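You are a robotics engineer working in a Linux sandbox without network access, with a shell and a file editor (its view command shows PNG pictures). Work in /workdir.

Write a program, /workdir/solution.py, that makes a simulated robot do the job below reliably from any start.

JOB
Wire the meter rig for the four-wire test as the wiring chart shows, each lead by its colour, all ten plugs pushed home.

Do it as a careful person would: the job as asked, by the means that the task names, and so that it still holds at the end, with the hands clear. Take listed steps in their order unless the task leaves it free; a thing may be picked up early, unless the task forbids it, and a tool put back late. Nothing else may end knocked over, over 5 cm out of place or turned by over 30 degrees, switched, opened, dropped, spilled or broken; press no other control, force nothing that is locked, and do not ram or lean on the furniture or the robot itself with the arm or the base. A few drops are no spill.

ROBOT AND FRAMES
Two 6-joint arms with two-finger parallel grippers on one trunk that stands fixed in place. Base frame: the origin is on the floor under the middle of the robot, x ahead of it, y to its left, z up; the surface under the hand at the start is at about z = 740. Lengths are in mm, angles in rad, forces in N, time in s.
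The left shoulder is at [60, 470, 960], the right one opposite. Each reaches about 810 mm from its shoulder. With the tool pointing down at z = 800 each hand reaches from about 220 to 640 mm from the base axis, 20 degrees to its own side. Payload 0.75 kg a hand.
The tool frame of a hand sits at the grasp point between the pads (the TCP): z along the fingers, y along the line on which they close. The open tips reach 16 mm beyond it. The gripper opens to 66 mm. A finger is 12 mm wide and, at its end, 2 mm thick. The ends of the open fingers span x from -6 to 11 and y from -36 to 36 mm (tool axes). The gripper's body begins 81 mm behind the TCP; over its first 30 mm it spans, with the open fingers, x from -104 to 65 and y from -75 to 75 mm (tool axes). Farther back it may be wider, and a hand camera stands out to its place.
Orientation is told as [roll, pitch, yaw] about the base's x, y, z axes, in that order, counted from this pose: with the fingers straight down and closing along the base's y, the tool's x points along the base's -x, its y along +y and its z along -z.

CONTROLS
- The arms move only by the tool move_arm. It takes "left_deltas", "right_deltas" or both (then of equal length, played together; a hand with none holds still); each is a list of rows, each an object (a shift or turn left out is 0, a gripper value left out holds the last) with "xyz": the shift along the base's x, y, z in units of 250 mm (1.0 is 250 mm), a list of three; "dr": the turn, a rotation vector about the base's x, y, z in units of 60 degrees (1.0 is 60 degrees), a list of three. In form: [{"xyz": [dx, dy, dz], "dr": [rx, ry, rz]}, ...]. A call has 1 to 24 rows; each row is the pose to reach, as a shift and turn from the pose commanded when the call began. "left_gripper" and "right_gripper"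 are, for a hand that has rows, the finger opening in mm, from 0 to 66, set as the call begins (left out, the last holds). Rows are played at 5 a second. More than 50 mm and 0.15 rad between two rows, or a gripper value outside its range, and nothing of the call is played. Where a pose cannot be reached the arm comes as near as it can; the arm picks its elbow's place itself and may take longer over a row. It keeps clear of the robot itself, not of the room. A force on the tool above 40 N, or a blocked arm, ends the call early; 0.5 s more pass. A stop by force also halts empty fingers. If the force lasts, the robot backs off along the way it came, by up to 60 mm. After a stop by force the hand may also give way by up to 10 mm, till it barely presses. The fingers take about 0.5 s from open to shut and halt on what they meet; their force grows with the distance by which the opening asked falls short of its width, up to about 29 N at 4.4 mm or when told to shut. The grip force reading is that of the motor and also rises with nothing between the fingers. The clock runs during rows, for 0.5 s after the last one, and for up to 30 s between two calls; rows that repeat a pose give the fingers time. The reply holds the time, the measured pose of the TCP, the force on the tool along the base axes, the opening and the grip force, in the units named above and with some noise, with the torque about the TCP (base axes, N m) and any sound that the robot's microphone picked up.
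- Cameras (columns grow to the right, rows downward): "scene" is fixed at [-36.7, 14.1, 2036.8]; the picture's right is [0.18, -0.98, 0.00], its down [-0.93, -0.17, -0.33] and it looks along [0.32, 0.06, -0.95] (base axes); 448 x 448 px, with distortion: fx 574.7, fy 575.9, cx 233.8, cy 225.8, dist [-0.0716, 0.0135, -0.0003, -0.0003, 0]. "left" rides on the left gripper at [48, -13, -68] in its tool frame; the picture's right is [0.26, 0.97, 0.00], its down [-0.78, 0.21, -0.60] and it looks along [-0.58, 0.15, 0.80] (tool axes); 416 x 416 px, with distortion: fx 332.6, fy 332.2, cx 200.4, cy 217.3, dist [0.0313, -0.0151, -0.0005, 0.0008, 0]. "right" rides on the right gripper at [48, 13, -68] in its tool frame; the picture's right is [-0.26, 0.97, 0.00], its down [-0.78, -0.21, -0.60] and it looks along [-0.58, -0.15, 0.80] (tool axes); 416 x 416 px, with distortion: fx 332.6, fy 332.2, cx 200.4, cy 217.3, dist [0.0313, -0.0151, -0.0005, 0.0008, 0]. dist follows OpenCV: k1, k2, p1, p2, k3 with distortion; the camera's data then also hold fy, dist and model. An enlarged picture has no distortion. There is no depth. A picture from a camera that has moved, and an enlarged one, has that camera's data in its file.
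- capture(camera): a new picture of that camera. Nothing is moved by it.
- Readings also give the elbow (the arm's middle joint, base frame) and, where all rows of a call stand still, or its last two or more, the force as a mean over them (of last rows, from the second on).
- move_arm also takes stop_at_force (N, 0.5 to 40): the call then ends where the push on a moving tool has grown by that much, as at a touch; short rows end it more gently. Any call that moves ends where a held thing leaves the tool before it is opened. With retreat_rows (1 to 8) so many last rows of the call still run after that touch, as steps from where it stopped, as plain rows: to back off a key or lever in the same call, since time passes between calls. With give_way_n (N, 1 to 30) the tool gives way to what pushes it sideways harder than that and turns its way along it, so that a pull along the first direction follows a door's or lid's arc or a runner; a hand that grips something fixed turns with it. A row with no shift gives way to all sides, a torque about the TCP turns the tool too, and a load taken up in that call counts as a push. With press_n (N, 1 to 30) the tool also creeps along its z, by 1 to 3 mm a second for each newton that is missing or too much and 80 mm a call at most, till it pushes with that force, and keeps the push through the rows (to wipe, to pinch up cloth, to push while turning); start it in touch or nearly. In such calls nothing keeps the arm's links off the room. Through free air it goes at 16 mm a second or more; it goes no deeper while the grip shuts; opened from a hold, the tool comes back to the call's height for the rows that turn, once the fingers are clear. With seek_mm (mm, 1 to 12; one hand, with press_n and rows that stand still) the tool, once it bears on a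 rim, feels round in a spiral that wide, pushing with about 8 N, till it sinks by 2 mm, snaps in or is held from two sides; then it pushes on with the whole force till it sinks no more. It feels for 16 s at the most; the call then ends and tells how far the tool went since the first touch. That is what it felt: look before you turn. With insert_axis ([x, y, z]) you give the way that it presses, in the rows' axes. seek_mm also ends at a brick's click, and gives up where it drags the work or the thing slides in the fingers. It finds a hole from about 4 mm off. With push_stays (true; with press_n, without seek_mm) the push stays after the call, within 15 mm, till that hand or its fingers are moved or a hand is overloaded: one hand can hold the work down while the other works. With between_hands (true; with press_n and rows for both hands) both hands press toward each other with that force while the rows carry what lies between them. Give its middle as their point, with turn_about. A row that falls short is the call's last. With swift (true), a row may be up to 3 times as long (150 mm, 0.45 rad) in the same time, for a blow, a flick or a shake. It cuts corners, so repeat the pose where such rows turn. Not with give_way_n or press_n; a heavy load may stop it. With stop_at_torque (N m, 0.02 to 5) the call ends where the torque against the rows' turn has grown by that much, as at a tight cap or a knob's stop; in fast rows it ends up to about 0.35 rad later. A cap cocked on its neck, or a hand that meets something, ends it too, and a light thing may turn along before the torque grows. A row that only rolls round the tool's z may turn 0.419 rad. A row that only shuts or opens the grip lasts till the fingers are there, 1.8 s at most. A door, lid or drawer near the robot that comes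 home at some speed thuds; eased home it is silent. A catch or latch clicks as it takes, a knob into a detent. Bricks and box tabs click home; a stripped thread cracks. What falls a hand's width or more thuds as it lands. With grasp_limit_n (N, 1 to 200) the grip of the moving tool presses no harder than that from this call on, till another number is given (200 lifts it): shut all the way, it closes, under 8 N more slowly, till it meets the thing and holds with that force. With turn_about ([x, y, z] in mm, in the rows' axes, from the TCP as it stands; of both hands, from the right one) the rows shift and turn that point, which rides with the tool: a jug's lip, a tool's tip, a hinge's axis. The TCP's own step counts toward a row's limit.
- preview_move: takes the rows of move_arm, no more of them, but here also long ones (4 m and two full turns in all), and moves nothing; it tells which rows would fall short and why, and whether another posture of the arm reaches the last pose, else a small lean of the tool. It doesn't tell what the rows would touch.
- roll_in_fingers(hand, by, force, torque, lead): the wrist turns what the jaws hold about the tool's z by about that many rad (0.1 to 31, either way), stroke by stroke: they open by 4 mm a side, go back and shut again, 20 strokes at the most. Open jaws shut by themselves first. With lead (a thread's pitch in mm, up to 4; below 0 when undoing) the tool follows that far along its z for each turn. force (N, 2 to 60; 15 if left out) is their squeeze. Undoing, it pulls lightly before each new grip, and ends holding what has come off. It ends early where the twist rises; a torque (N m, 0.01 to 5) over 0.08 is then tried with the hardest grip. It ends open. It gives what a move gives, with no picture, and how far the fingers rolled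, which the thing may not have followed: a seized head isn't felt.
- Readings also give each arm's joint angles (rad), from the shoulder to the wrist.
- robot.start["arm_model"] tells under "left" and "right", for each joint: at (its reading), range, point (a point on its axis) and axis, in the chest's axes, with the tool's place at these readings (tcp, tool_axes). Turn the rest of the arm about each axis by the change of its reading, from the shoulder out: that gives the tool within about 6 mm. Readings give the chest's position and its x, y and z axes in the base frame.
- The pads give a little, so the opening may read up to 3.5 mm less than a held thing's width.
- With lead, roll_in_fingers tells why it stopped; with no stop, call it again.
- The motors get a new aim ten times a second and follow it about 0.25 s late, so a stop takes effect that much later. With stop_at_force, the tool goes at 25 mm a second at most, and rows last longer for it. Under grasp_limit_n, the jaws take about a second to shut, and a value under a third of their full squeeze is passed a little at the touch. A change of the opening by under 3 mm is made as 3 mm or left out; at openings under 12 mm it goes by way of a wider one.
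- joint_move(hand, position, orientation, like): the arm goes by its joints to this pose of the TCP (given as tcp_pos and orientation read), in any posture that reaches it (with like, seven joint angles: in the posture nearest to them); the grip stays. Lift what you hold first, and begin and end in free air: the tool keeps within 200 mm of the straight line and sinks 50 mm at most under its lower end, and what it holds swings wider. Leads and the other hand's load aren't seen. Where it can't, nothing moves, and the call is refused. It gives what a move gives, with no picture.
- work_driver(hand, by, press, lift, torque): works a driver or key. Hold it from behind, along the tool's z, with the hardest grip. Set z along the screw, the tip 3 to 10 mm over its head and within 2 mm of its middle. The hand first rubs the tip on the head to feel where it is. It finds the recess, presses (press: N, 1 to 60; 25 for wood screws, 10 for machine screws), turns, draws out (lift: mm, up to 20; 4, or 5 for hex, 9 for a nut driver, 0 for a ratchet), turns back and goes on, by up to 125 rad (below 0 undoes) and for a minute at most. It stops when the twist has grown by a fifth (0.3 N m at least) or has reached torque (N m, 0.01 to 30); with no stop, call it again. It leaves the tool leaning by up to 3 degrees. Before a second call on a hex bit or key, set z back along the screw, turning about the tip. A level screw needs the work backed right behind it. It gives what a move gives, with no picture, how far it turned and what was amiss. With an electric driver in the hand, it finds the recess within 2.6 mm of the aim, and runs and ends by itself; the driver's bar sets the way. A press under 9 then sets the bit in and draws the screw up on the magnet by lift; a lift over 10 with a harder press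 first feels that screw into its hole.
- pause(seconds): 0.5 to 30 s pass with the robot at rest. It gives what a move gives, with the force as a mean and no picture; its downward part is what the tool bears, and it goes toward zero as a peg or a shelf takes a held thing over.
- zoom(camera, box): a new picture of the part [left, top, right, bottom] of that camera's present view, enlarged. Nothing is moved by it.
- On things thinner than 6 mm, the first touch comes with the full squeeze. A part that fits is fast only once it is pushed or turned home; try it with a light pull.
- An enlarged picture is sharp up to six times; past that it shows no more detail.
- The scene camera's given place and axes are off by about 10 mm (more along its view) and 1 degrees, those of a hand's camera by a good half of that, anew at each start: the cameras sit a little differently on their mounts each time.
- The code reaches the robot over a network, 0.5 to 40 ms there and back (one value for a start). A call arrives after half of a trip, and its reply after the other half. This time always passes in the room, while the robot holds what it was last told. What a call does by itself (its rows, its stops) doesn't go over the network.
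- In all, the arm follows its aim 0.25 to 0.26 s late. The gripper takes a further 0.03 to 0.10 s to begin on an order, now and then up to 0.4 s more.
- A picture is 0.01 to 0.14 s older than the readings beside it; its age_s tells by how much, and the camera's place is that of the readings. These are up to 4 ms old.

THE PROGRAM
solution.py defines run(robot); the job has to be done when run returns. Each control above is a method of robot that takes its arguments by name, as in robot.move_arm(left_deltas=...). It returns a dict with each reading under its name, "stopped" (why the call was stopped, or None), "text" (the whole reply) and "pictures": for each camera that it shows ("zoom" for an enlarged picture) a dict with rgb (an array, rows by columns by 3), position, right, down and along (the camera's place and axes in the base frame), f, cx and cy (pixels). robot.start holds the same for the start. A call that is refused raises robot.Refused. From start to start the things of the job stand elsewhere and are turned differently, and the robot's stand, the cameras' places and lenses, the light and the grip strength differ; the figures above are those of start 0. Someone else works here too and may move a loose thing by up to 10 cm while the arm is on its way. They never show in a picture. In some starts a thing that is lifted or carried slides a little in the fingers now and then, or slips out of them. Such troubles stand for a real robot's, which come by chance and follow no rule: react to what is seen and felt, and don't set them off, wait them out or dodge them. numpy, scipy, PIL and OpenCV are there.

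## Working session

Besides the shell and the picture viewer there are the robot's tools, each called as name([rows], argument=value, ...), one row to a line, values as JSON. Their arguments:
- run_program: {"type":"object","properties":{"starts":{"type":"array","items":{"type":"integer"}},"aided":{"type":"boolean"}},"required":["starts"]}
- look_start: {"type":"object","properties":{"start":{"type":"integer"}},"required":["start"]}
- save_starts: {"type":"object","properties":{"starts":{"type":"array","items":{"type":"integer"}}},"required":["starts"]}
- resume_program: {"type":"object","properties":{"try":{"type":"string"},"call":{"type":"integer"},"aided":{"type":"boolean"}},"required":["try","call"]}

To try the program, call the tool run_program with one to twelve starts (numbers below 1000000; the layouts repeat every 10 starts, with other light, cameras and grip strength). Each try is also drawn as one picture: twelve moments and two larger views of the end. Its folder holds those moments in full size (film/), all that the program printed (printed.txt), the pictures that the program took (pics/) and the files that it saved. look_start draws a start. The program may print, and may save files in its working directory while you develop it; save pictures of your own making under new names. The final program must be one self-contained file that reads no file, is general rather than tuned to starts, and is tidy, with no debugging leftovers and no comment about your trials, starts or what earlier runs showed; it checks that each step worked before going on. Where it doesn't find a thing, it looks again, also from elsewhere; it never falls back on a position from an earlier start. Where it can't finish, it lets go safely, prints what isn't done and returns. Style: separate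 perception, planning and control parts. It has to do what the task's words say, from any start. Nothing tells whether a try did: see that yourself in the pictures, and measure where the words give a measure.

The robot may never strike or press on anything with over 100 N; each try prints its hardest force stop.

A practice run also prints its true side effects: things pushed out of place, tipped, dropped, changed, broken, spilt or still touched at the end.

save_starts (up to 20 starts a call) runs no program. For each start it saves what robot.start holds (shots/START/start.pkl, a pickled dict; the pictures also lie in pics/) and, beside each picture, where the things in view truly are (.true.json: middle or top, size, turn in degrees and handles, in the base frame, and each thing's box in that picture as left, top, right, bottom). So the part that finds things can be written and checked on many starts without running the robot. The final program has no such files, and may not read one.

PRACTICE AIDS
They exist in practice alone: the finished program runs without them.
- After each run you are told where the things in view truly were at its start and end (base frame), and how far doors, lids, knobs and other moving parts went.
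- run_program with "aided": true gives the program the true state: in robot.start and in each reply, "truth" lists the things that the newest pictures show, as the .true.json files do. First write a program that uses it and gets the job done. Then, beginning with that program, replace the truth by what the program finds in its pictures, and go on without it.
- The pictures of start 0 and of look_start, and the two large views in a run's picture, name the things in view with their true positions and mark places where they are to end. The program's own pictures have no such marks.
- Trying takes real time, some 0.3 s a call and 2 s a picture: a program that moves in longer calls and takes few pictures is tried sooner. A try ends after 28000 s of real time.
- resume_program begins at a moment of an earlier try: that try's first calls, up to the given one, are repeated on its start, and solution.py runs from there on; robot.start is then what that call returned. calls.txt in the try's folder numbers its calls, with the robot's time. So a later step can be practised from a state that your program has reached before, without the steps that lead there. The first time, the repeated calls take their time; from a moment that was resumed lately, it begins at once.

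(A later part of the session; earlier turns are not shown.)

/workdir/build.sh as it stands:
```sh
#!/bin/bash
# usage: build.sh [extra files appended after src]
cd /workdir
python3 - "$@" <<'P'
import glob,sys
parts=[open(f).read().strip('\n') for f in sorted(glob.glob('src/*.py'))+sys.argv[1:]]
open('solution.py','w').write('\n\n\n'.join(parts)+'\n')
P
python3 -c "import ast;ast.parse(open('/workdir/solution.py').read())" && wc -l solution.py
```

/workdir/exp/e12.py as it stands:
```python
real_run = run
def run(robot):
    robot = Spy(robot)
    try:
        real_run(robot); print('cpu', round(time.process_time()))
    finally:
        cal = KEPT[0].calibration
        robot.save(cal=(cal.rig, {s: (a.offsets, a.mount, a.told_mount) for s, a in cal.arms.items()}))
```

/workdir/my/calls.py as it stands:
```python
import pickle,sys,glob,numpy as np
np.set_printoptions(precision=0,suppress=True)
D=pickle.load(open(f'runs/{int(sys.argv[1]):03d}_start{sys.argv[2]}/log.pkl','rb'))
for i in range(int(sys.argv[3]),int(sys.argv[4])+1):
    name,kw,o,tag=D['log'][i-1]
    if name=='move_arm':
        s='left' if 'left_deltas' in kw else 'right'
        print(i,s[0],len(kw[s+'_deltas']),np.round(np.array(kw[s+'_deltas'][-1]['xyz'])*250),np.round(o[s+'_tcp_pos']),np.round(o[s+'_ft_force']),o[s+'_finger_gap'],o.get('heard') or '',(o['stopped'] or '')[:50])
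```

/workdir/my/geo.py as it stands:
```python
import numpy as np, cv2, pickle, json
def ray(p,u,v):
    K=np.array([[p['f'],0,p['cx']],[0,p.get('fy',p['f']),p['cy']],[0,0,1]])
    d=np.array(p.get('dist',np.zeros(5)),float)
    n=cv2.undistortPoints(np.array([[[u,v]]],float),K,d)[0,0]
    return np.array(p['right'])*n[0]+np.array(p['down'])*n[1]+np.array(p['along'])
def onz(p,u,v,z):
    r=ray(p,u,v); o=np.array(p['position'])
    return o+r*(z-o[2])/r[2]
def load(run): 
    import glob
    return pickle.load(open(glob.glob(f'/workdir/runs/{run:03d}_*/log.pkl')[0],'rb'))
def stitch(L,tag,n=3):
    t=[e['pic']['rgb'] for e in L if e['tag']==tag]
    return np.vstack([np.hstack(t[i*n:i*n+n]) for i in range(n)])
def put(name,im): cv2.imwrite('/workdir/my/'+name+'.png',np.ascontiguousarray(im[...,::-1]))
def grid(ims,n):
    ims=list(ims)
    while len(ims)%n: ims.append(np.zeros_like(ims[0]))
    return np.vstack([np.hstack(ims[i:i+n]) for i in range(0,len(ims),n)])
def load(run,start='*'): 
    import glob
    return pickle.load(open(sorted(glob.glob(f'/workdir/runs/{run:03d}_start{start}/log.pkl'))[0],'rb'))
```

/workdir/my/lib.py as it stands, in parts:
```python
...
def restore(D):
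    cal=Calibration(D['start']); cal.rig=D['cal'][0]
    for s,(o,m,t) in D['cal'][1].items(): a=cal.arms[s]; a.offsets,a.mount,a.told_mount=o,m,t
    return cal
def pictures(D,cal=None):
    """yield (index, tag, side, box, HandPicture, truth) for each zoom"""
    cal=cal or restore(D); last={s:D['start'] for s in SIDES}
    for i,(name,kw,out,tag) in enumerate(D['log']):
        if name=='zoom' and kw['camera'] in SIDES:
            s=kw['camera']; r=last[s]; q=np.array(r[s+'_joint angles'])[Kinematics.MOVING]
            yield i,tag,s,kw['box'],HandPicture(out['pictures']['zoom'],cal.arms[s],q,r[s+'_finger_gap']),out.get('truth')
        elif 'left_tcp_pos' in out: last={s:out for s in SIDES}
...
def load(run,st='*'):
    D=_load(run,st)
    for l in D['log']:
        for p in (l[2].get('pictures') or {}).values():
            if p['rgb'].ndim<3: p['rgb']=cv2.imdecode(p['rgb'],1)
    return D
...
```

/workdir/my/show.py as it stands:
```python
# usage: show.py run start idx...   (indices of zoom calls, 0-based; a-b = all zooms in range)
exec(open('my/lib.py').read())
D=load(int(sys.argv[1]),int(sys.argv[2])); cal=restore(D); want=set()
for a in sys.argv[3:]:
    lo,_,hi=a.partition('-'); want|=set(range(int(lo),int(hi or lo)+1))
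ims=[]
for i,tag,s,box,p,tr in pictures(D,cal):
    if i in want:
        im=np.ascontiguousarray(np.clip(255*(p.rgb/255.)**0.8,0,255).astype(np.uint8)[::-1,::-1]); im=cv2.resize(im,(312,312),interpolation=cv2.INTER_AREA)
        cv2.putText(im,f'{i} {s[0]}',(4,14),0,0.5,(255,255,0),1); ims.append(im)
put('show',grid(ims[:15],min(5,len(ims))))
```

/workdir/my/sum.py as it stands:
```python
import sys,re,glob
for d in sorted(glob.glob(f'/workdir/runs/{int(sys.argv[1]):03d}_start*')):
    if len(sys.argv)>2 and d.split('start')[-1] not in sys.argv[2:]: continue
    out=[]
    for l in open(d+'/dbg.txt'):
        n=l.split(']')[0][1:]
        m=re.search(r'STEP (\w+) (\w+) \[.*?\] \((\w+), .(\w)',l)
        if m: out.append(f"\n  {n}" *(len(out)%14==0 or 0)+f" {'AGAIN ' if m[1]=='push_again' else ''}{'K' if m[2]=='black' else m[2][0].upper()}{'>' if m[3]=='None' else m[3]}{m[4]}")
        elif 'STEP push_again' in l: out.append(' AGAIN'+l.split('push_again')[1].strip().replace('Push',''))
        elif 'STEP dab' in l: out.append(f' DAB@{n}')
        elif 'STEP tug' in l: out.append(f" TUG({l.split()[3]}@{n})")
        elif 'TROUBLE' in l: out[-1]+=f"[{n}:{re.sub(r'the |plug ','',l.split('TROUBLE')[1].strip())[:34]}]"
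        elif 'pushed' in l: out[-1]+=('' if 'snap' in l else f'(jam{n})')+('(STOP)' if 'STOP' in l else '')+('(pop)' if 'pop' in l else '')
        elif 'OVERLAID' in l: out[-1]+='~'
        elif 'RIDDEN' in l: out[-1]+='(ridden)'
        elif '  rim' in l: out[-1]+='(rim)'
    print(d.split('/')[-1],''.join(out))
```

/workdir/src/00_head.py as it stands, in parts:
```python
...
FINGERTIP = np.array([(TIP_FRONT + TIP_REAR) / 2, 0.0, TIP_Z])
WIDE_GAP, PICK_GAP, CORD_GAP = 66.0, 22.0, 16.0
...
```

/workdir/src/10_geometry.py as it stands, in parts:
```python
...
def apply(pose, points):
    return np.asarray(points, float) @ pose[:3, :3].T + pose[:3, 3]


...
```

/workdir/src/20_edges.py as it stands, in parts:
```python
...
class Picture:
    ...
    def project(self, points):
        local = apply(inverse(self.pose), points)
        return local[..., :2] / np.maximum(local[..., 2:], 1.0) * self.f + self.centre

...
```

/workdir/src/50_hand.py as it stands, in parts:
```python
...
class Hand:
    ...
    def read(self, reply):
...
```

resume_program(try="033_start42", call=1179, aided=true)

```text
start 42: the program ran to its end; ended at 1569 s after 262 calls; force stops 1, the hardest at 40 N; side effects: none; picture: runs/039_start42/film.png
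truly, at the start (base frame, mm): black patch lead middle [312.0, 97.0, 743.0]; black plug middle [408.0, 177.0, 746.0], turned -62.0 degrees; black plug middle [436.0, 120.0, 746.0], turned -71.0 degrees; red patch lead middle [280.0, -133.0, 742.0]; red plug middle [377.0, -53.0, 746.0], turned -66.0 degrees; red plug middle [404.0, -112.0, 746.0], turned -66.0 degrees; yellow patch lead middle [362.0, -91.0, 747.0]; yellow plug middle [486.0, -104.0, 746.0], turned -113.0 degrees; yellow plug middle [461.0, -163.0, 746.0], turned -113.0 degrees; green patch lead middle [337.0, 279.0, 742.0]; green plug middle [451.0, 331.0, 746.0], turned -80.0 degrees; green plug middle [462.0, 268.0, 746.0], turned -80.0 degrees; blue patch lead middle [296.0, 20.0, 743.0]; blue plug middle [414.0, 56.0, 746.0], turned -87.0 degrees; blue plug middle [420.0, -7.0, 746.0], turned -90.0 degrees
truly, at the end (base frame, mm): black patch lead middle [437.0, 103.0, 773.0]; black plug middle [502.0, 265.0, 774.0], turned -90.0 degrees; black plug middle [502.0, -59.0, 774.0], turned 90.0 degrees; red patch lead middle [383.0, 192.0, 756.0]; red plug middle [502.0, 225.0, 774.0], turned -90.0 degrees; red plug middle [502.0, 163.0, 774.0], turned -90.0 degrees; yellow patch lead middle [385.0, 102.0, 759.0]; yellow plug middle [502.0, 123.0, 774.0], turned -90.0 degrees; yellow plug middle [502.0, 61.0, 774.0], turned -90.0 degrees; green patch lead middle [385.0, -47.0, 757.0]; green plug middle [502.0, 21.0, 774.0], turned -90.0 degrees; green plug middle [502.0, -121.0, 774.0], turned -90.0 degrees; blue patch lead middle [404.0, -71.0, 759.0]; blue plug middle [502.0, -161.0, 774.0], turned -90.0 degrees; blue plug middle [502.0, -19.0, 774.0], turned -90.0 degrees
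Letting go, for the left arm was stopped: stopped in row 3 (left hand): the force on the tool passed its limit at 40 N (the readings are from after the stop); the commanded pose is now the measured one.
033_start42 open [] pushes {} setbacks {(None, 'left'): 1} cpu 32
```

```bash
cd /workdir && python3 my/sum.py 039; grep -E "fouled|STEP dab" runs/039_start42/dbg.txt; cat > /tmp/t.py <<'E'
exec(open('my/lib.py').read())
D=load(33,42); cal=restore(D)
P={s:p for i,tag,s,box,p,tr in pictures(D,cal) if i<14 and box==[0,0,416,416]}
E=load(39,42)
for i,tag,s,box,p,tr in pictures(E,cal):
    clean=P[s]
    if np.abs(p.angles-clean.angles).max()<0.1:
        colours, reach = p.rgb * np.median(clean.rgb) / np.median(p.rgb), np.ones((15, 15))
        strange = np.maximum(cv2.erode(clean.rgb, reach) - colours, colours - cv2.dilate(clean.rgb, reach)).max(-1) > 40.0
        tips = p.project(apply(p.tool, FINGERTIP + np.outer((1, -1), WIDE_GAP / 2 * Y)))
        d = np.linalg.norm(np.argwhere(strange)[:, None, ::-1] - tips, axis=-1).min(1)
        print(i,s,np.degrees(p.angles-clean.angles),np.sum(d<100),len(d))
E
python3 /tmp/t.py
```

```text
039_start42  DAB@17[22:left arm was stopped: stopped in r] K>l~ K0l~ K7r
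[15] fouled left True
[17] STEP dab None left [ 311.58  278.54  753.21   -0.   -145.63   -0.  ]
[41] fouled left False
[46] fouled right False
14 left [-0.11  0.15  0.11 -0.04  0.1   0.24] 1640 2617
40 left [-0.03 -0.09  0.26  0.39  0.04 -0.31] 0 15
45 right [ 0.03  0.23 -0.22  0.15  0.08 -0.13] 0 0
```

```bash
cd /workdir && cp -r src src_bak39 && ./build.sh exp/spy.py exp/e12.py
```

```text
2350 solution.py
```

run_program(starts=[62,40,41,44,45,46], aided=true)

```text
start 62: the program ran to its end; ended at 1565 s after 1456 calls; force stops 3, the hardest at 40 N; side effects: none; picture: runs/040_start62/film.png
truly, at the start (base frame, mm): black patch lead middle [312.0, 97.0, 743.0]; black plug middle [408.0, 177.0, 746.0], turned -62.0 degrees; black plug middle [436.0, 120.0, 746.0], turned -71.0 degrees; red patch lead middle [280.0, -133.0, 742.0]; red plug middle [377.0, -53.0, 746.0], turned -66.0 degrees; red plug middle [404.0, -112.0, 746.0], turned -66.0 degrees; yellow patch lead middle [362.0, -91.0, 747.0]; yellow plug middle [486.0, -104.0, 746.0], turned -113.0 degrees; yellow plug middle [461.0, -163.0, 746.0], turned -113.0 degrees; green patch lead middle [337.0, 279.0, 742.0]; green plug middle [451.0, 331.0, 746.0], turned -80.0 degrees; green plug middle [462.0, 268.0, 746.0], turned -80.0 degrees; blue patch lead middle [296.0, 20.0, 743.0]; blue plug middle [414.0, 56.0, 746.0], turned -87.0 degrees; blue plug middle [420.0, -7.0, 746.0], turned -90.0 degrees
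truly, at the end (base frame, mm): black patch lead middle [451.0, 95.0, 771.0]; black plug middle [502.0, -59.0, 774.0], turned -90.0 degrees; black plug middle [502.0, 265.0, 774.0], turned 91.0 degrees; red patch lead middle [437.0, 115.0, 764.0]; red plug middle [502.0, 225.0, 774.0], turned -90.0 degrees; red plug middle [502.0, 163.0, 774.0], turned -90.0 degrees; yellow patch lead middle [394.0, 76.0, 750.0]; yellow plug middle [502.0, 123.0, 774.0], turned -90.0 degrees; yellow plug middle [502.0, 61.0, 774.0], turned -91.0 degrees; green patch lead middle [389.0, -40.0, 754.0]; green plug middle [501.0, 21.0, 774.0], turned -91.0 degrees; green plug middle [502.0, -121.0, 774.0], turned -90.0 degrees; blue patch lead middle [445.0, -38.0, 764.0]; blue plug middle [502.0, -161.0, 774.0], turned -90.0 degrees; blue plug middle [502.0, -19.0, 774.0], turned -90.0 degrees
Letting go, for the blue plug did not go into its socket.
Letting go, for the right hand cannot take the black plug.
Letting go, for the green plug did not go into its socket.
Letting go, for the fingers do not get down to the green plug.
Letting go, for the fingers do not get down to the green plug.
Letting go, for the fingers do not get down to the green plug.
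All ten plugs are home.
cpu 206

start 40: the program ran to its end; ended at 1171 s after 1160 calls; force stops 1, the hardest at 40 N; side effects: none; picture: runs/040_start40/film.png
truly, at the start (base frame, mm): black patch lead middle [307.0, 217.0, 744.0]; black plug middle [428.0, 198.0, 746.0], turned -111.0 degrees; black plug middle [407.0, 139.0, 746.0], turned -116.0 degrees; red patch lead middle [290.0, -97.0, 743.0]; red plug middle [404.0, -46.0, 746.0], turned -79.0 degrees; red plug middle [415.0, -108.0, 746.0], turned -84.0 degrees; yellow patch lead middle [353.0, -165.0, 742.0]; yellow plug middle [477.0, -171.0, 746.0], turned -108.0 degrees; yellow plug middle [459.0, -233.0, 746.0], turned -108.0 degrees; green patch lead middle [310.0, 281.0, 742.0]; green plug middle [416.0, 347.0, 746.0], turned -72.0 degrees; green plug middle [435.0, 286.0, 746.0], turned -77.0 degrees; blue patch lead middle [309.0, 12.0, 742.0]; blue plug middle [409.0, 88.0, 746.0], turned -67.0 degrees; blue plug middle [433.0, 29.0, 746.0], turned -67.0 degrees; wiring chart middle [750.0, -16.0, 873.0], turned -96.0 degrees
truly, at the end (base frame, mm): black patch lead middle [425.0, 103.0, 764.0]; black plug middle [502.0, 265.0, 774.0], turned -90.0 degrees; black plug middle [502.0, -59.0, 774.0], turned -90.0 degrees; red patch lead middle [383.0, 188.0, 755.0]; red plug middle [502.0, 225.0, 774.0], turned -90.0 degrees; red plug middle [502.0, 163.0, 774.0], turned -90.0 degrees; yellow patch lead middle [383.0, 91.0, 756.0]; yellow plug middle [502.0, 123.0, 774.0], turned -90.0 degrees; yellow plug middle [502.0, 61.0, 774.0], turned -91.0 degrees; green patch lead middle [385.0, -45.0, 758.0]; green plug middle [502.0, 21.0, 774.0], turned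 -91.0 degrees; green plug middle [502.0, -121.0, 774.0], turned -90.0 degrees; blue patch lead middle [386.0, -86.0, 757.0]; blue plug middle [502.0, -19.0, 774.0], turned -90.0 degrees; blue plug middle [502.0, -161.0, 774.0], turned -90.0 degrees; steel bridge middle [355.0, -485.0, 745.0], turned -86.0 degrees
All ten plugs are home.
cpu 167

start 41: the program ran to its end; ended at 1339 s after 1268 calls; force stops 0; side effects: none; picture: runs/040_start41/film.png
truly, at the start (base frame, mm): black patch lead middle [334.0, 277.0, 742.0]; black plug middle [459.0, 277.0, 746.0], turned -105.0 degrees; black plug middle [443.0, 215.0, 746.0], turned -105.0 degrees; red patch lead middle [301.0, 11.0, 744.0]; red plug middle [430.0, -5.0, 746.0], turned -110.0 degrees; red plug middle [399.0, -61.0, 746.0], turned -112.0 degrees; yellow patch lead middle [334.0, -150.0, 742.0]; yellow plug middle [459.0, -162.0, 746.0], turned -110.0 degrees; yellow plug middle [436.0, -222.0, 746.0], turned -110.0 degrees; green patch lead middle [359.0, 362.0, 742.0]; green plug middle [479.0, 400.0, 746.0], turned -87.0 degrees; green plug middle [482.0, 336.0, 746.0], turned -87.0 degrees; blue patch lead middle [295.0, 38.0, 744.0]; blue plug middle [381.0, 127.0, 746.0], turned -57.0 degrees; blue plug middle [415.0, 76.0, 746.0], turned -61.0 degrees
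truly, at the end (base frame, mm): black patch lead middle [425.0, 153.0, 782.0]; black plug middle [502.0, 315.0, 774.0], turned -90.0 degrees; black plug middle [502.0, -9.0, 774.0], turned -91.0 degrees; red patch lead middle [383.0, 234.0, 756.0]; red plug middle [502.0, 275.0, 774.0], turned -90.0 degrees; red plug middle [502.0, 213.0, 774.0], turned -90.0 degrees; yellow patch lead middle [408.0, 152.0, 766.0]; yellow plug middle [502.0, 173.0, 774.0], turned -90.0 degrees; yellow plug middle [502.0, 111.0, 774.0], turned -90.0 degrees; green patch lead middle [387.0, 5.0, 756.0]; green plug middle [502.0, 71.0, 774.0], turned -92.0 degrees; green plug middle [502.0, -71.0, 774.0], turned -90.0 degrees; blue patch lead middle [387.0, -43.0, 760.0]; blue plug middle [502.0, -111.0, 774.0], turned 90.0 degrees; blue plug middle [502.0, 31.0, 774.0], turned 90.0 degrees; steel bridge middle [355.0, -435.0, 745.0], turned -86.0 degrees
All ten plugs are home.
cpu 177

start 44: the program ran to its end; ended at 1103 s after 1099 calls; force stops 0; side effects: none; picture: runs/040_start44/film.png
truly, at the start (base frame, mm): black patch lead middle [286.0, 156.0, 742.0]; black plug middle [400.0, 178.0, 746.0], turned -94.0 degrees; black plug middle [412.0, 136.0, 746.0], turned -94.0 degrees; red patch lead middle [287.0, -59.0, 742.0]; red plug middle [403.0, -12.0, 746.0], turned -83.0 degrees; red plug middle [411.0, -76.0, 746.0], turned -83.0 degrees; yellow patch lead middle [382.0, -253.0, 742.0]; yellow plug middle [488.0, -185.0, 746.0], turned -72.0 degrees; yellow plug middle [508.0, -246.0, 746.0], turned -72.0 degrees; green patch lead middle [351.0, 254.0, 742.0]; green plug middle [467.0, 300.0, 746.0], turned -81.0 degrees; green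 plug middle [476.0, 237.0, 746.0], turned -88.0 degrees; blue patch lead middle [361.0, 30.0, 742.0]; blue plug middle [481.0, 67.0, 746.0], turned -88.0 degrees; blue plug middle [483.0, 3.0, 746.0], turned -88.0 degrees
truly, at the end (base frame, mm): black patch lead middle [425.0, 103.0, 762.0]; black plug middle [502.0, 265.0, 774.0], turned -90.0 degrees; black plug middle [502.0, -59.0, 774.0], turned -90.0 degrees; red patch lead middle [393.0, 195.0, 764.0]; red plug middle [502.0, 225.0, 774.0], turned -90.0 degrees; red plug middle [502.0, 163.0, 774.0], turned -90.0 degrees; yellow patch lead middle [383.0, 91.0, 757.0]; yellow plug middle [502.0, 123.0, 774.0], turned -90.0 degrees; yellow plug middle [502.0, 61.0, 774.0], turned -91.0 degrees; green patch lead middle [387.0, -37.0, 757.0]; green plug middle [502.0, 21.0, 774.0], turned -90.0 degrees; green plug middle [502.0, -121.0, 774.0], turned -90.0 degrees; blue patch lead middle [387.0, -85.0, 755.0]; blue plug middle [502.0, -19.0, 774.0], turned -90.0 degrees; blue plug middle [502.0, -161.0, 774.0], turned -90.0 degrees
All ten plugs are home.
cpu 164

start 45: the program ran to its end; ended at 1526 s after 1440 calls; force stops 1, the hardest at 40 N; side effects: none; picture: runs/040_start45/film.png
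truly, at the start (base frame, mm): black patch lead middle [302.0, 220.0, 742.0]; black plug middle [425.0, 197.0, 746.0], turned -116.0 degrees; black plug middle [397.0, 139.0, 746.0], turned -116.0 degrees; red patch lead middle [291.0, -22.0, 744.0]; red plug middle [412.0, -47.0, 746.0], turned -115.0 degrees; red plug middle [386.0, -106.0, 746.0], turned -117.0 degrees; yellow patch lead middle [415.0, -205.0, 742.0]; yellow plug middle [540.0, -218.0, 746.0], turned -111.0 degrees; yellow plug middle [517.0, -278.0, 746.0], turned -111.0 degrees; green patch lead middle [269.0, 313.0, 742.0]; green plug middle [394.0, 324.0, 746.0], turned -100.0 degrees; green plug middle [383.0, 261.0, 746.0], turned -100.0 degrees; blue patch lead middle [335.0, 49.0, 744.0]; blue plug middle [463.0, 65.0, 746.0], turned -97.0 degrees; blue plug middle [449.0, 4.0, 746.0], turned -100.0 degrees; wiring chart middle [739.0, 43.0, 873.0], turned -90.0 degrees
truly, at the end (base frame, mm): black patch lead middle [453.0, 100.0, 760.0]; black plug middle [502.0, 265.0, 774.0], turned -90.0 degrees; black plug middle [502.0, -59.0, 774.0], turned -90.0 degrees; red patch lead middle [429.0, 124.0, 760.0]; red plug middle [502.0, 225.0, 774.0], turned -89.0 degrees; red plug middle [502.0, 163.0, 774.0], turned -90.0 degrees; yellow patch lead middle [382.0, 90.0, 758.0]; yellow plug middle [502.0, 123.0, 774.0], turned -90.0 degrees; yellow plug middle [502.0, 61.0, 774.0], turned -91.0 degrees; green patch lead middle [464.0, -11.0, 765.0]; green plug middle [499.0, 21.0, 774.0], turned -93.0 degrees; green plug middle [502.0, -121.0, 774.0], turned -90.0 degrees; blue patch lead middle [437.0, -34.0, 763.0]; blue plug middle [502.0, -161.0, 774.0], turned 90.0 degrees; blue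 plug middle [502.0, -19.0, 774.0], turned 89.0 degrees; steel bridge middle [355.0, -485.0, 745.0], turned -86.0 degrees
Letting go, for the fingers do not get down to the green plug.
Letting go, for the fingers do not get down to the green plug.
Letting go, for the fingers do not get down to the green plug.
Letting go, for the blue plug did not go into its socket.
Letting go, for the blue plug did not go into its socket.
Not done: no green plug is known to be home in socket 6 from the left.
cpu 202

start 46: the program ran to its end; ended at 1060 s after 1108 calls; force stops 0; side effects: none; picture: runs/040_start46/film.png
truly, at the start (base frame, mm): black patch lead middle [296.0, 127.0, 742.0]; black plug middle [398.0, 199.0, 746.0], turned -69.0 degrees; black plug middle [420.0, 140.0, 746.0], turned -69.0 degrees; red patch lead middle [257.0, -133.0, 742.0]; red plug middle [354.0, -53.0, 746.0], turned -65.0 degrees; red plug middle [380.0, -111.0, 746.0], turned -65.0 degrees; yellow patch lead middle [321.0, -291.0, 742.0]; yellow plug middle [401.0, -194.0, 746.0], turned -54.0 degrees; yellow plug middle [438.0, -246.0, 746.0], turned -54.0 degrees; green patch lead middle [259.0, 314.0, 742.0]; green plug middle [384.0, 330.0, 746.0], turned -98.0 degrees; green plug middle [375.0, 266.0, 746.0], turned -98.0 degrees; blue patch lead middle [270.0, 76.0, 744.0]; blue plug middle [394.0, 98.0, 746.0], turned -94.0 degrees; blue plug middle [388.0, 35.0, 746.0], turned -95.0 degrees; wiring chart middle [722.0, 60.0, 873.0], turned -80.0 degrees
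truly, at the end (base frame, mm): black patch lead middle [376.0, 101.0, 763.0]; black plug middle [452.0, 265.0, 774.0], turned -89.0 degrees; black plug middle [452.0, -59.0, 774.0], turned -90.0 degrees; red patch lead middle [333.0, 188.0, 755.0]; red plug middle [452.0, 225.0, 774.0], turned -90.0 degrees; red plug middle [452.0, 163.0, 774.0], turned -90.0 degrees; yellow patch lead middle [338.0, 74.0, 756.0]; yellow plug middle [452.0, 123.0, 774.0], turned -90.0 degrees; yellow plug middle [452.0, 61.0, 774.0], turned -91.0 degrees; green patch lead middle [335.0, -49.0, 757.0]; green plug middle [452.0, 21.0, 774.0], turned -90.0 degrees; green plug middle [452.0, -121.0, 774.0], turned -90.0 degrees; blue patch lead middle [336.0, -83.0, 756.0]; blue plug middle [452.0, -19.0, 774.0], turned -90.0 degrees; blue plug middle [452.0, -161.0, 774.0], turned -90.0 degrees; steel bridge middle [305.0, -485.0, 745.0], turned -86.0 degrees
Letting go, for the yellow plug did not go into its socket.
All ten plugs are home.
cpu 139
```

```bash
cd /workdir && python3 my/sum.py 040 | cut -c1-420; grep -h fouled runs/040_*/dbg.txt | awk '{print $4}' | sort | uniq -c
```

```text
040_start40 
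  130 G>l G>l K>l K>l R1l R2l Y>r Y>r~ B9r B6l K>l K7r(jam672)(STOP) K0l G>l
  804 G8r G5l Y>r Y3l~ Y>r Y4l~
040_start41 
  130 G>l G>l~ K>l K>l R1l B>l R2l G>l G8r G5l B>l B9r B6l Y>r
  833 Y3l Y>r~ Y4l TUG(black@1040) K>l~ K7r K0l
040_start44 
  130 G>l G>l~ K>l K>l R1l R2l Y>r~ B9r~ B6l K>l K7r K0l G>l G8r
  805 G5l~ Y>r Y3l~ Y>r~ Y4l
040_start45 
  130 G>l G>l K>l K>l R1l R2l G>l K>l~ G8r G5l~(jam624)(STOP)(jam655)(jam684) AGAINgreen 5 left[696:fingers do not get down to green p] AGAINgreen 5 left[709:fingers do not get down to green p] AGAINgreen 5 left[722:fingers do not get down to green p] B>l
  773 B9r B6r[862:blue did not go into its socket] B6r[906:blue did not go into its socket] B6l(rim) K>l K7r~ K0l Y>r Y3l~ Y>r Y4l
040_start46 
  130 G>l G>l K>l K>l R1l R2l Y>r B9r B6l K7r K0l G>l G8r G5l
  843 Y>r Y3l Y4r~(rim)[1010:yellow did not go into its socket] Y4l
040_start62 
  142 G>l G>l K>l K>l B>l Y>r~ Y3l Y>r Y4l R1l R2l B6l[658:blue did not go into its socket] B6r B9r
  828 K7r[832:right hand cannot take black plug] K>l K7r K0l G>l G8r G5l~(rim)(jam1204)(STOP)(jam1241)(jam1264)(STOP)[1279:green did not go into its socket] G5l~ AGAINgreen 5 left[1386:fingers do not get down to green p] AGAINgreen 5 left[1399:fingers do not get down to green p] AGAINgreen 5 left[1412:fingers do not get down to green p]
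     12 False
```

```bash
cd /workdir && awk -F'[][]' '$2>=560 && $2<=712' runs/040_start45/dbg.txt | grep -v "loose" | cut -c1-170 | awk '/ push /{n++; if(n%5) next} /enter/{m++; if(m%3) next} {print}' | head -60; python3 my/show.py 040 45 560-722; python3 my/calls.py 040 45 684 696 | cut -c1-110
```

```text
[562]   lying 325 0.59 0.79 [-1.31  0.63  1.75  4.73  2.07 -0.58]
[562]   grasp [15.  0.] -19.0 False [318.9  253.33 751.15  -1.71   1.6   93.5 ] OVERLAID Cover(front=set(), rear={'blue', 'red'}) [-2.94 47.91 -0.  ]
[567]   down [ 0.15 -0.04  0.26] [ 1.1 -2.2  4.2]
[568]   gap 13.2
[572]   held (162, 0.93, array([ 0.31,  0.03, -0.25, 49.75, -2.64,  1.35])) 13.2
[574]    drag 15.0 [333. 237. 816.] [-5.7  6.5  4.1]
[575]    drag 15.0 [345. 208. 816.] [-5.4  6.1  3.2]
[576]    drag 15.0 [356. 178. 816.] [-5.2  4.9  4. ]
[577]    drag 16.0 [368. 150. 817.] [-5.1  6.8  3.2]
[578]    drag 17.0 [380. 121. 816.] [-6.9  7.6  1.7]
[579]    drag 17.0 [388.  91. 815.] [-6.8  7.   3.1]
[580]    drag 18.0 [400.  60. 812.] [-6.4  6.5  4.5]
[581]    drag 17.0 [421.  46. 813.] [-8.9  8.4  3.1]
[582]    drag 16.0 [447.  45. 813.] [-9.8  8.5  3.1]
[583]    drag 16.0 [446.  45. 788.] [-1.3  2.9  3.9]
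[584]    drag 16.0 [447.  45. 785.] [ 0.6 -0.8  5.4]
[585]   held (151, 0.86, array([  0.02,   0.14,   0.  , -39.98,  -0.51,   0.27])) 13.2
[591]    enter -14.7 N 0.0 [0.32 0.51] [-10.7   8.4   3.9] T487,19,773 p-2 w-2
[594]    enter -12.0 N 1.0 [-0.18 -0.14] [-12.9   9.8   4.2] T490,19,773 p-2 w-2
[597]    enter -11.2 N 2.9 [-0.4  -0.47] [-16.2  10.7   4.3] T491,19,773 p-3 w-3
[600]    enter -10.7 N 5.2 [-0.46 -0.46] [-17.5  11.7   3.4] T491,19,773 p-3 w-3
[606]    push -6.2 N 11.1 [-3.99  1.5  -0.24 -0.13] [-21.4  13.4   1.6] 28  T496,20,774 p-1 w0
[611]    push -1.2 N 20.0 [-2.86 -2.58 -0.24  0.45] [-30.3  12.2   5.6] 65  T500,21,774 p-1 w-2
[616]    push -0.1 N 23.9 [-9.09 -4.42 -1.02 -0.74] [-34.3  18.4   7.4] 55  T500,21,773 p-2 w-4
[621]    push 0.6 N 17.9 [-6.04  3.04 -0.85 -1.59] [-28.2  15.4   0. ] 49  T500,20,773 p-1 w-2
[624]   pushed N 19.6 [-0.8  0.8  1.5] 1.9  bend 1.21 sways 14 STOP
[633]    push -3.4 N 6.0 [-1.55  1.65 -1.98  0.24] [-15.4   9.6   2.5] 13  T500,20,774 p0 w2
[638]    push -2.9 N 16.7 [-4.83 -0.65 -2.4  -0.18] [-26.1  12.8   4.7] 45  T500,21,774 p0 w0
[643]    push -1.6 N 24.9 [-6.19 -3.73 -3.2   0.03] [-34.4  14.1   7.7] 77  T500,21,773 p-1 w-5
[648]    push 0.6 N 18.3 [-3.45  4.03 -2.94 -1.14] [-27.7  11.4   0. ] 59  T500,21,774 p0 w-1
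[653]    push 0.4 N 16.0 [-3.94 16.45 -1.49  0.39] [-25.3  11.9 -12.4] 51  T500,21,775 p2 w5
[655]   pushed N 22.0 [-31.3  12.7  -6.4] 34.4  bend 1.22 sways 14 None
[664]    push -3.6 N 4.1 [-2.23 -0.94 -1.16  0.69] [-14.8  11.9   4.3] 11  T499,20,774 p1 w4
[669]    push -3.1 N 16.5 [-4.53 -4.95 -2.27 -0.41] [-27.3  14.1   8.2] 43  T499,20,774 p-1 w0
[674]    push -1.9 N 10.4 [ 2.22 -0.59 -2.62  0.33] [-21.1   7.4   3.9] 55  T500,21,773 p-1 w-3
[679]    push -1.4 N 3.8 [ 7.17  0.07 -2.62 -1.94] [-14.4   2.5   3.3] 59  T500,21,773 p-1 w-2
[684]    push -1.0 N 15.0 [ 0.28  1.17 -1.27  1.38] [-25.7   9.3   2.1] 66  T500,21,774 p1 w3
[684]   pushed N 15.0 [-25.7   9.3   2.1] 27.4  bend 1.19 sways 14 None
[689]   seated green 0.96 [ -2.07  -0.32  -0.38 -45.96  -2.14  -0.69] 0.88
[691] STEP push_again green 5 left
[695]   high 12.0 3.8384377746282325 [-11.9   9.1   8.7]
[696]   high 4.0 10.9436654812597 [-10.9   9.8  26. ]
[696] TROUBLE the fingers do not get down to the green plug 
[704] STEP push_again green 5 left
[708]   high 12.0 3.0846509484073295 [-0.4  0.4  8.1]
[709]   high 4.0 10.04140698345907 [-9.1  9.3 19.7]
[709] TROUBLE the fingers do not get down to the green plug 
684 l 1 [ 7. 10. -4.] [496.  27. 788.] [-26.   9.   2.] 13.5  
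685 l 2 [-59. -38. -20.] [496.  26. 786.] [13. -9. -0.] 13.5  
686 l 3 [0. 0. 0.] [492.  26. 784.] [ 7. -6. -0.] 22.5  
687 l 2 [-3.  7. 19.] [486.  32. 792.] [ 12. -12.  -8.] 22.5  
688 l 4 [ 1. -2. 44.] [485.  33. 832.] [ 2. -1. -8.] 22.5  
690 l 20 [-84. 384. 213.] [ 412.  409. 1064.] [13. -4.  2.] 22.5  
691 l 3 [0. 0. 0.] [ 412.  409. 1064.] [ 4. -1.  3.] 66.0  
692 l 20 [  87. -389. -210.] [492.  28. 853.] [-6.  6.  3.] 66.0  
693 l 3 [ -2.  -0. -29.] [493.  25. 827.] [ 2. -1.  5.] 21.9  
694 l 1 [  0.   1. -18.] [489.  24. 811.] [0. 1. 4.] 21.9  
695 l 2 [ 7.  1. -8.] [490.  23. 804.] [-12.   9.   9.] 21.9  
696 l 2 [  1.   6. -16.] [490.  22. 802.] [-11.  10.  26.] 22.5  
```

View /workdir/my/show.png

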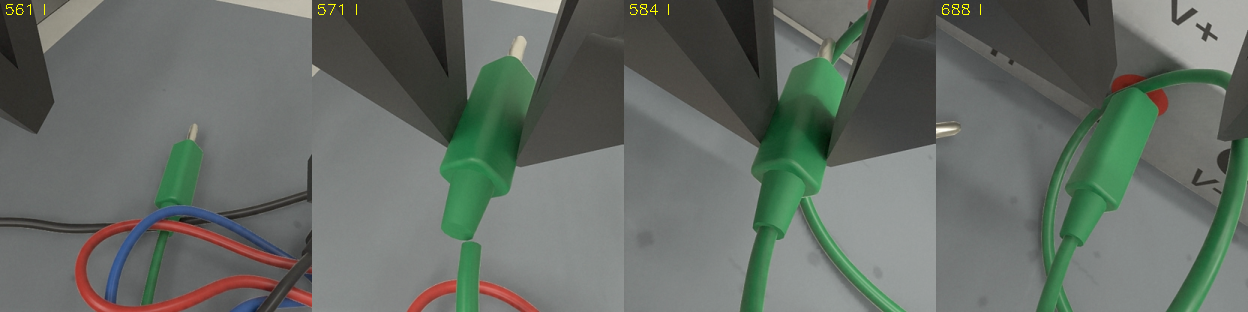

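```bash
cd /workdir && awk -F'[][]' '$2>=1290 && $2<=1460' runs/040_start62/dbg.txt | grep -v "loose\|drag\|enter" | cut -c1-150 | awk '/ push /{n++; if(n%6) next} {print}' | head -40; python3 my/show.py 040 62 1150-1185 1300-1378 1425-1445; echo; cat runs/0{24,25,30,31,32,33,40}_*/dbg.txt | grep -E "\]   gap" | awk '{g=$3; if(g>11.5) printf "%s ", g}' | tr ' ' '\n' | sort -n | uniq -c | tr '\n' ';' | sed 's/  */ /g'
```

```text
[1293] cross {'red>yel': 36, 'bla>red': 13, 'blu>yel': 11, 'bla>blu': 9}
[1293] STEP take_step green [392.  71.] (5, 'left', 'left', {})
[1297]   lying 436 0.8 0.86 [-0.51  0.57  0.81 15.26  1.27  1.4 ]
[1297]   grasp [15.  0.] -16.0 False [407.99  81.04 748.3   -0.24   1.05  25.55] OVERLAID Cover(front=set(), rear={'red'}) [43.31 20.7  -0.  ]
[1304]   down [-0.4  -0.22 -0.44] [ 3.2 -3.9 -2.4]
[1305]   gap 11.0
[1309]   held (136, 0.85, array([ 2.23,  0.11, -0.69,  0.52,  1.63, -0.16])) 11.0
[1318]   held (137, 0.87, array([-0.26,  0.16,  0.07,  1.08,  0.42,  0.15])) 11.0
[1339]    push -5.5 N 12.0 [-2.19  0.24 -0.51 -0.35] [-22.1  11.5   3. ] 43  T496,20,773 p-1 w1
[1345]    push 0.9 N 23.7 [-5.05 -0.99  0.82  1.55] [-33.8  14.4   4.2] 67 snap T502,21,775 p1 w0
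[1345]   pushed N 23.7 [-33.8  14.4   4.2] 37.0 snap bend 1.29 sways 1 None
[1353]   seated black 0.72 [ 0.04 -0.44 -0.5  -6.04 -0.32  0.54] 0.97
[1355]   seated red 0.97 [-0.11 -0.33 -0.76 -4.17 -0.04  0.35] 1.0
[1357]   seated red 0.96 [-0.01 -0.25 -0.74  0.08  2.01 -0.28] 1.0
[1359]   seated yellow 0.97 [ 0.22 -0.27 -0.7  -6.88 -1.56 -0.24] 1.0
[1361]   seated yellow 0.99 [  0.31   0.07  -0.45 -25.    -0.08  -0.88] 1.0
[1363]   seated green 0.99 [ -0.79  -0.09  -0.42 -28.84   1.55  -0.8 ] 1.0
[1365]   seated green 0.98 [ -0.88   0.    -0.4  -30.1    1.75  -1.04] 1.0
[1367]   seated green 0.99 [ -0.87   0.43  -0.46 -28.22   0.    -1.09] 0.99
[1371]   seated blue 0.98 [ 0.32  0.37 -0.89  5.87  0.28 -0.51] 1.0
[1373]   seated green 0.97 [-0.38 -0.04 -0.39 -9.19  2.08 -0.05] 0.86
[1375]   seated green 0.97 [ 0.52  0.17 -0.72 17.52 -0.53 -0.22] 1.0
[1377]   seated black 0.82 [ -0.02  -0.2   -0.29 -10.32   0.48  -0.74] 0.8
[1379]   seated blue 0.99 [  0.47   0.1   -0.28 -21.66  -0.36  -0.23] 0.88
[1381] STEP push_again green 5 left
[1386]   high 4.0 6.415018877144917 [-1.6 -0.4 13.4]
[1386] TROUBLE the fingers do not get down to the green plug 
[1394] STEP push_again green 5 left
[1399]   high 4.0 5.508154787775197 [-16.3  15.2  15.4]
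[1399] TROUBLE the fingers do not get down to the green plug 
[1407] STEP push_again green 5 left
[1412]   high 4.0 7.133137837693653 [-0.1  0.7  9.3]
[1412] TROUBLE the fingers do not get down to the green plug 
[1422]   seated black 0.66 [ 0.09 -0.66 -0.5  -7.16 -0.25  0.43] 0.92
[1424]   seated red 0.97 [-0.02 -0.13 -0.53 -3.99 -0.4   0.45] 1.0
[1426]   seated red 0.97 [ 0.56 -0.15 -0.49  0.96  0.06 -0.14] 1.0
[1428]   seated yellow 0.97 [ 0.33 -0.03 -0.47 -6.56 -1.62 -0.12] 1.0
[1430]   seated yellow 0.99 [ -0.45  -0.1   -0.4  -24.11   1.49  -0.54] 1.0
[1432]   seated yellow 0.99 [ -0.56   0.08  -0.48 -23.99   1.41  -1.01] 1.0
[1434]   seated yellow 0.99 [ -0.57   0.24  -0.52 -22.69   1.72  -0.32] 1.0

 5 11.6; 6 11.7; 2 11.8; 4 11.9; 14 12.0; 6 12.1; 8 12.2; 4 12.5; 5 12.6; 5 12.7; 6 12.8; 19 12.9; 12 13.0; 2 13.1; 13 13.2; 12 13.3; 1 13.4; 4 13.5; 1 13.7; 5 13.8;
```

View /workdir/my/show.png

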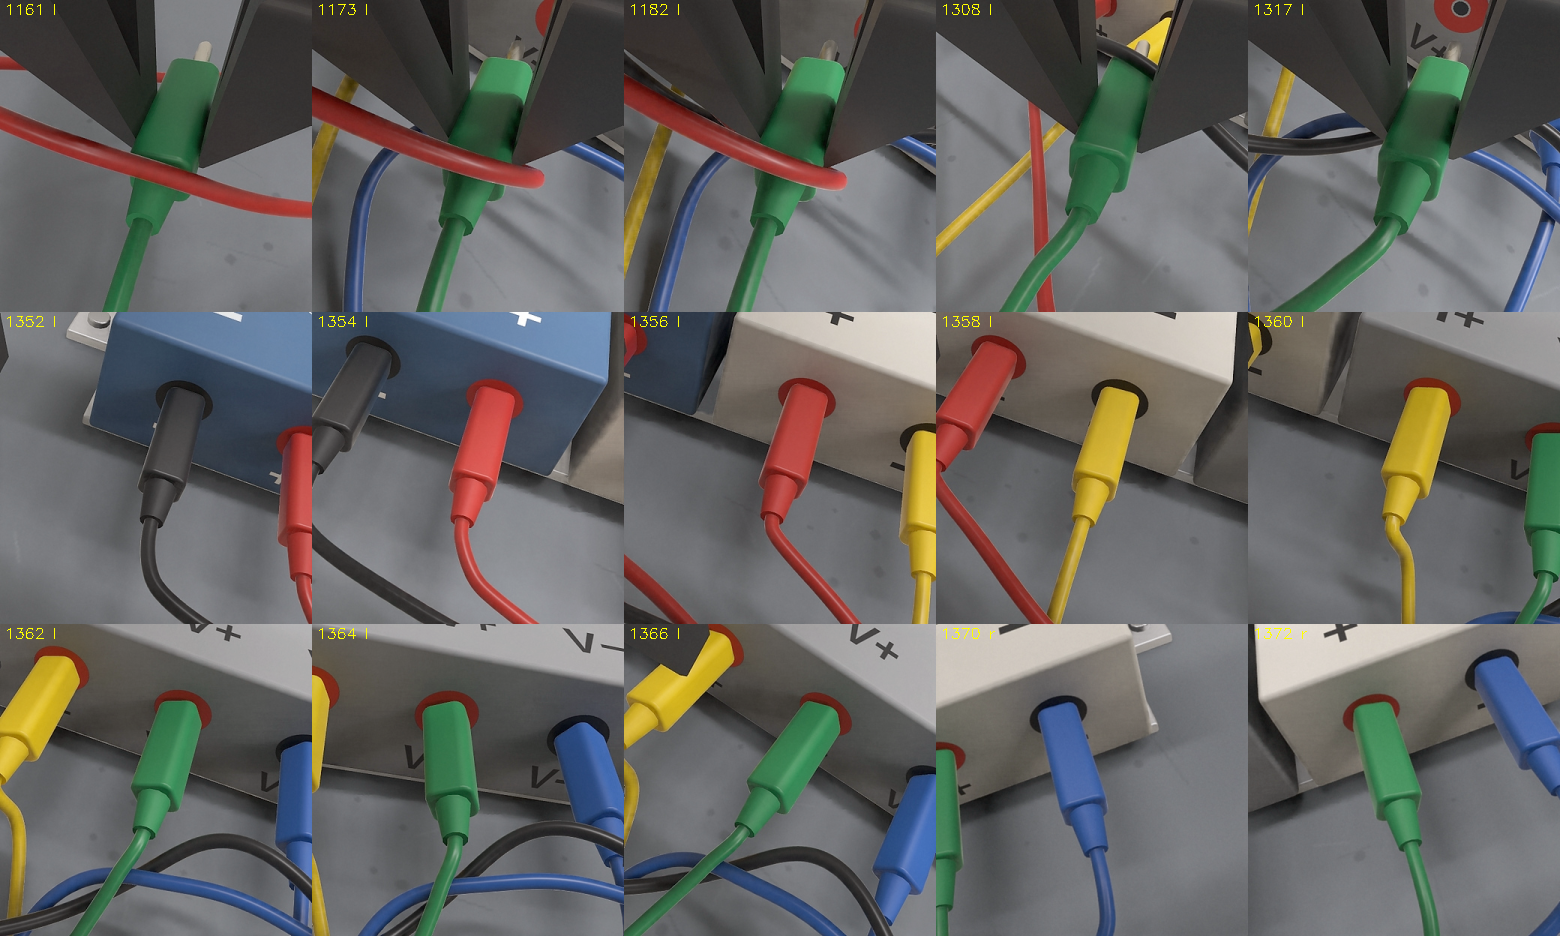

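```bash
cd /workdir; ls; wc -l src/*
```

```text
build.sh
exp
final.sh
my
pics
runs
shots
solution.py
src
src_bak25
src_bak30
src_bak31
src_bak32
src_bak39
start0
    41 src/00_head.py
   131 src/10_geometry.py
   165 src/20_edges.py
   144 src/22_models.py
    93 src/24_rig.py
   139 src/30_calibration.py
   279 src/40_mat.py
    37 src/42_cords.py
    38 src/43_chart.py
   365 src/45_plan.py
   190 src/50_hand.py
   200 src/60_bench.py
   439 src/70_work.py
    17 src/80_run.py
  2278 total
```

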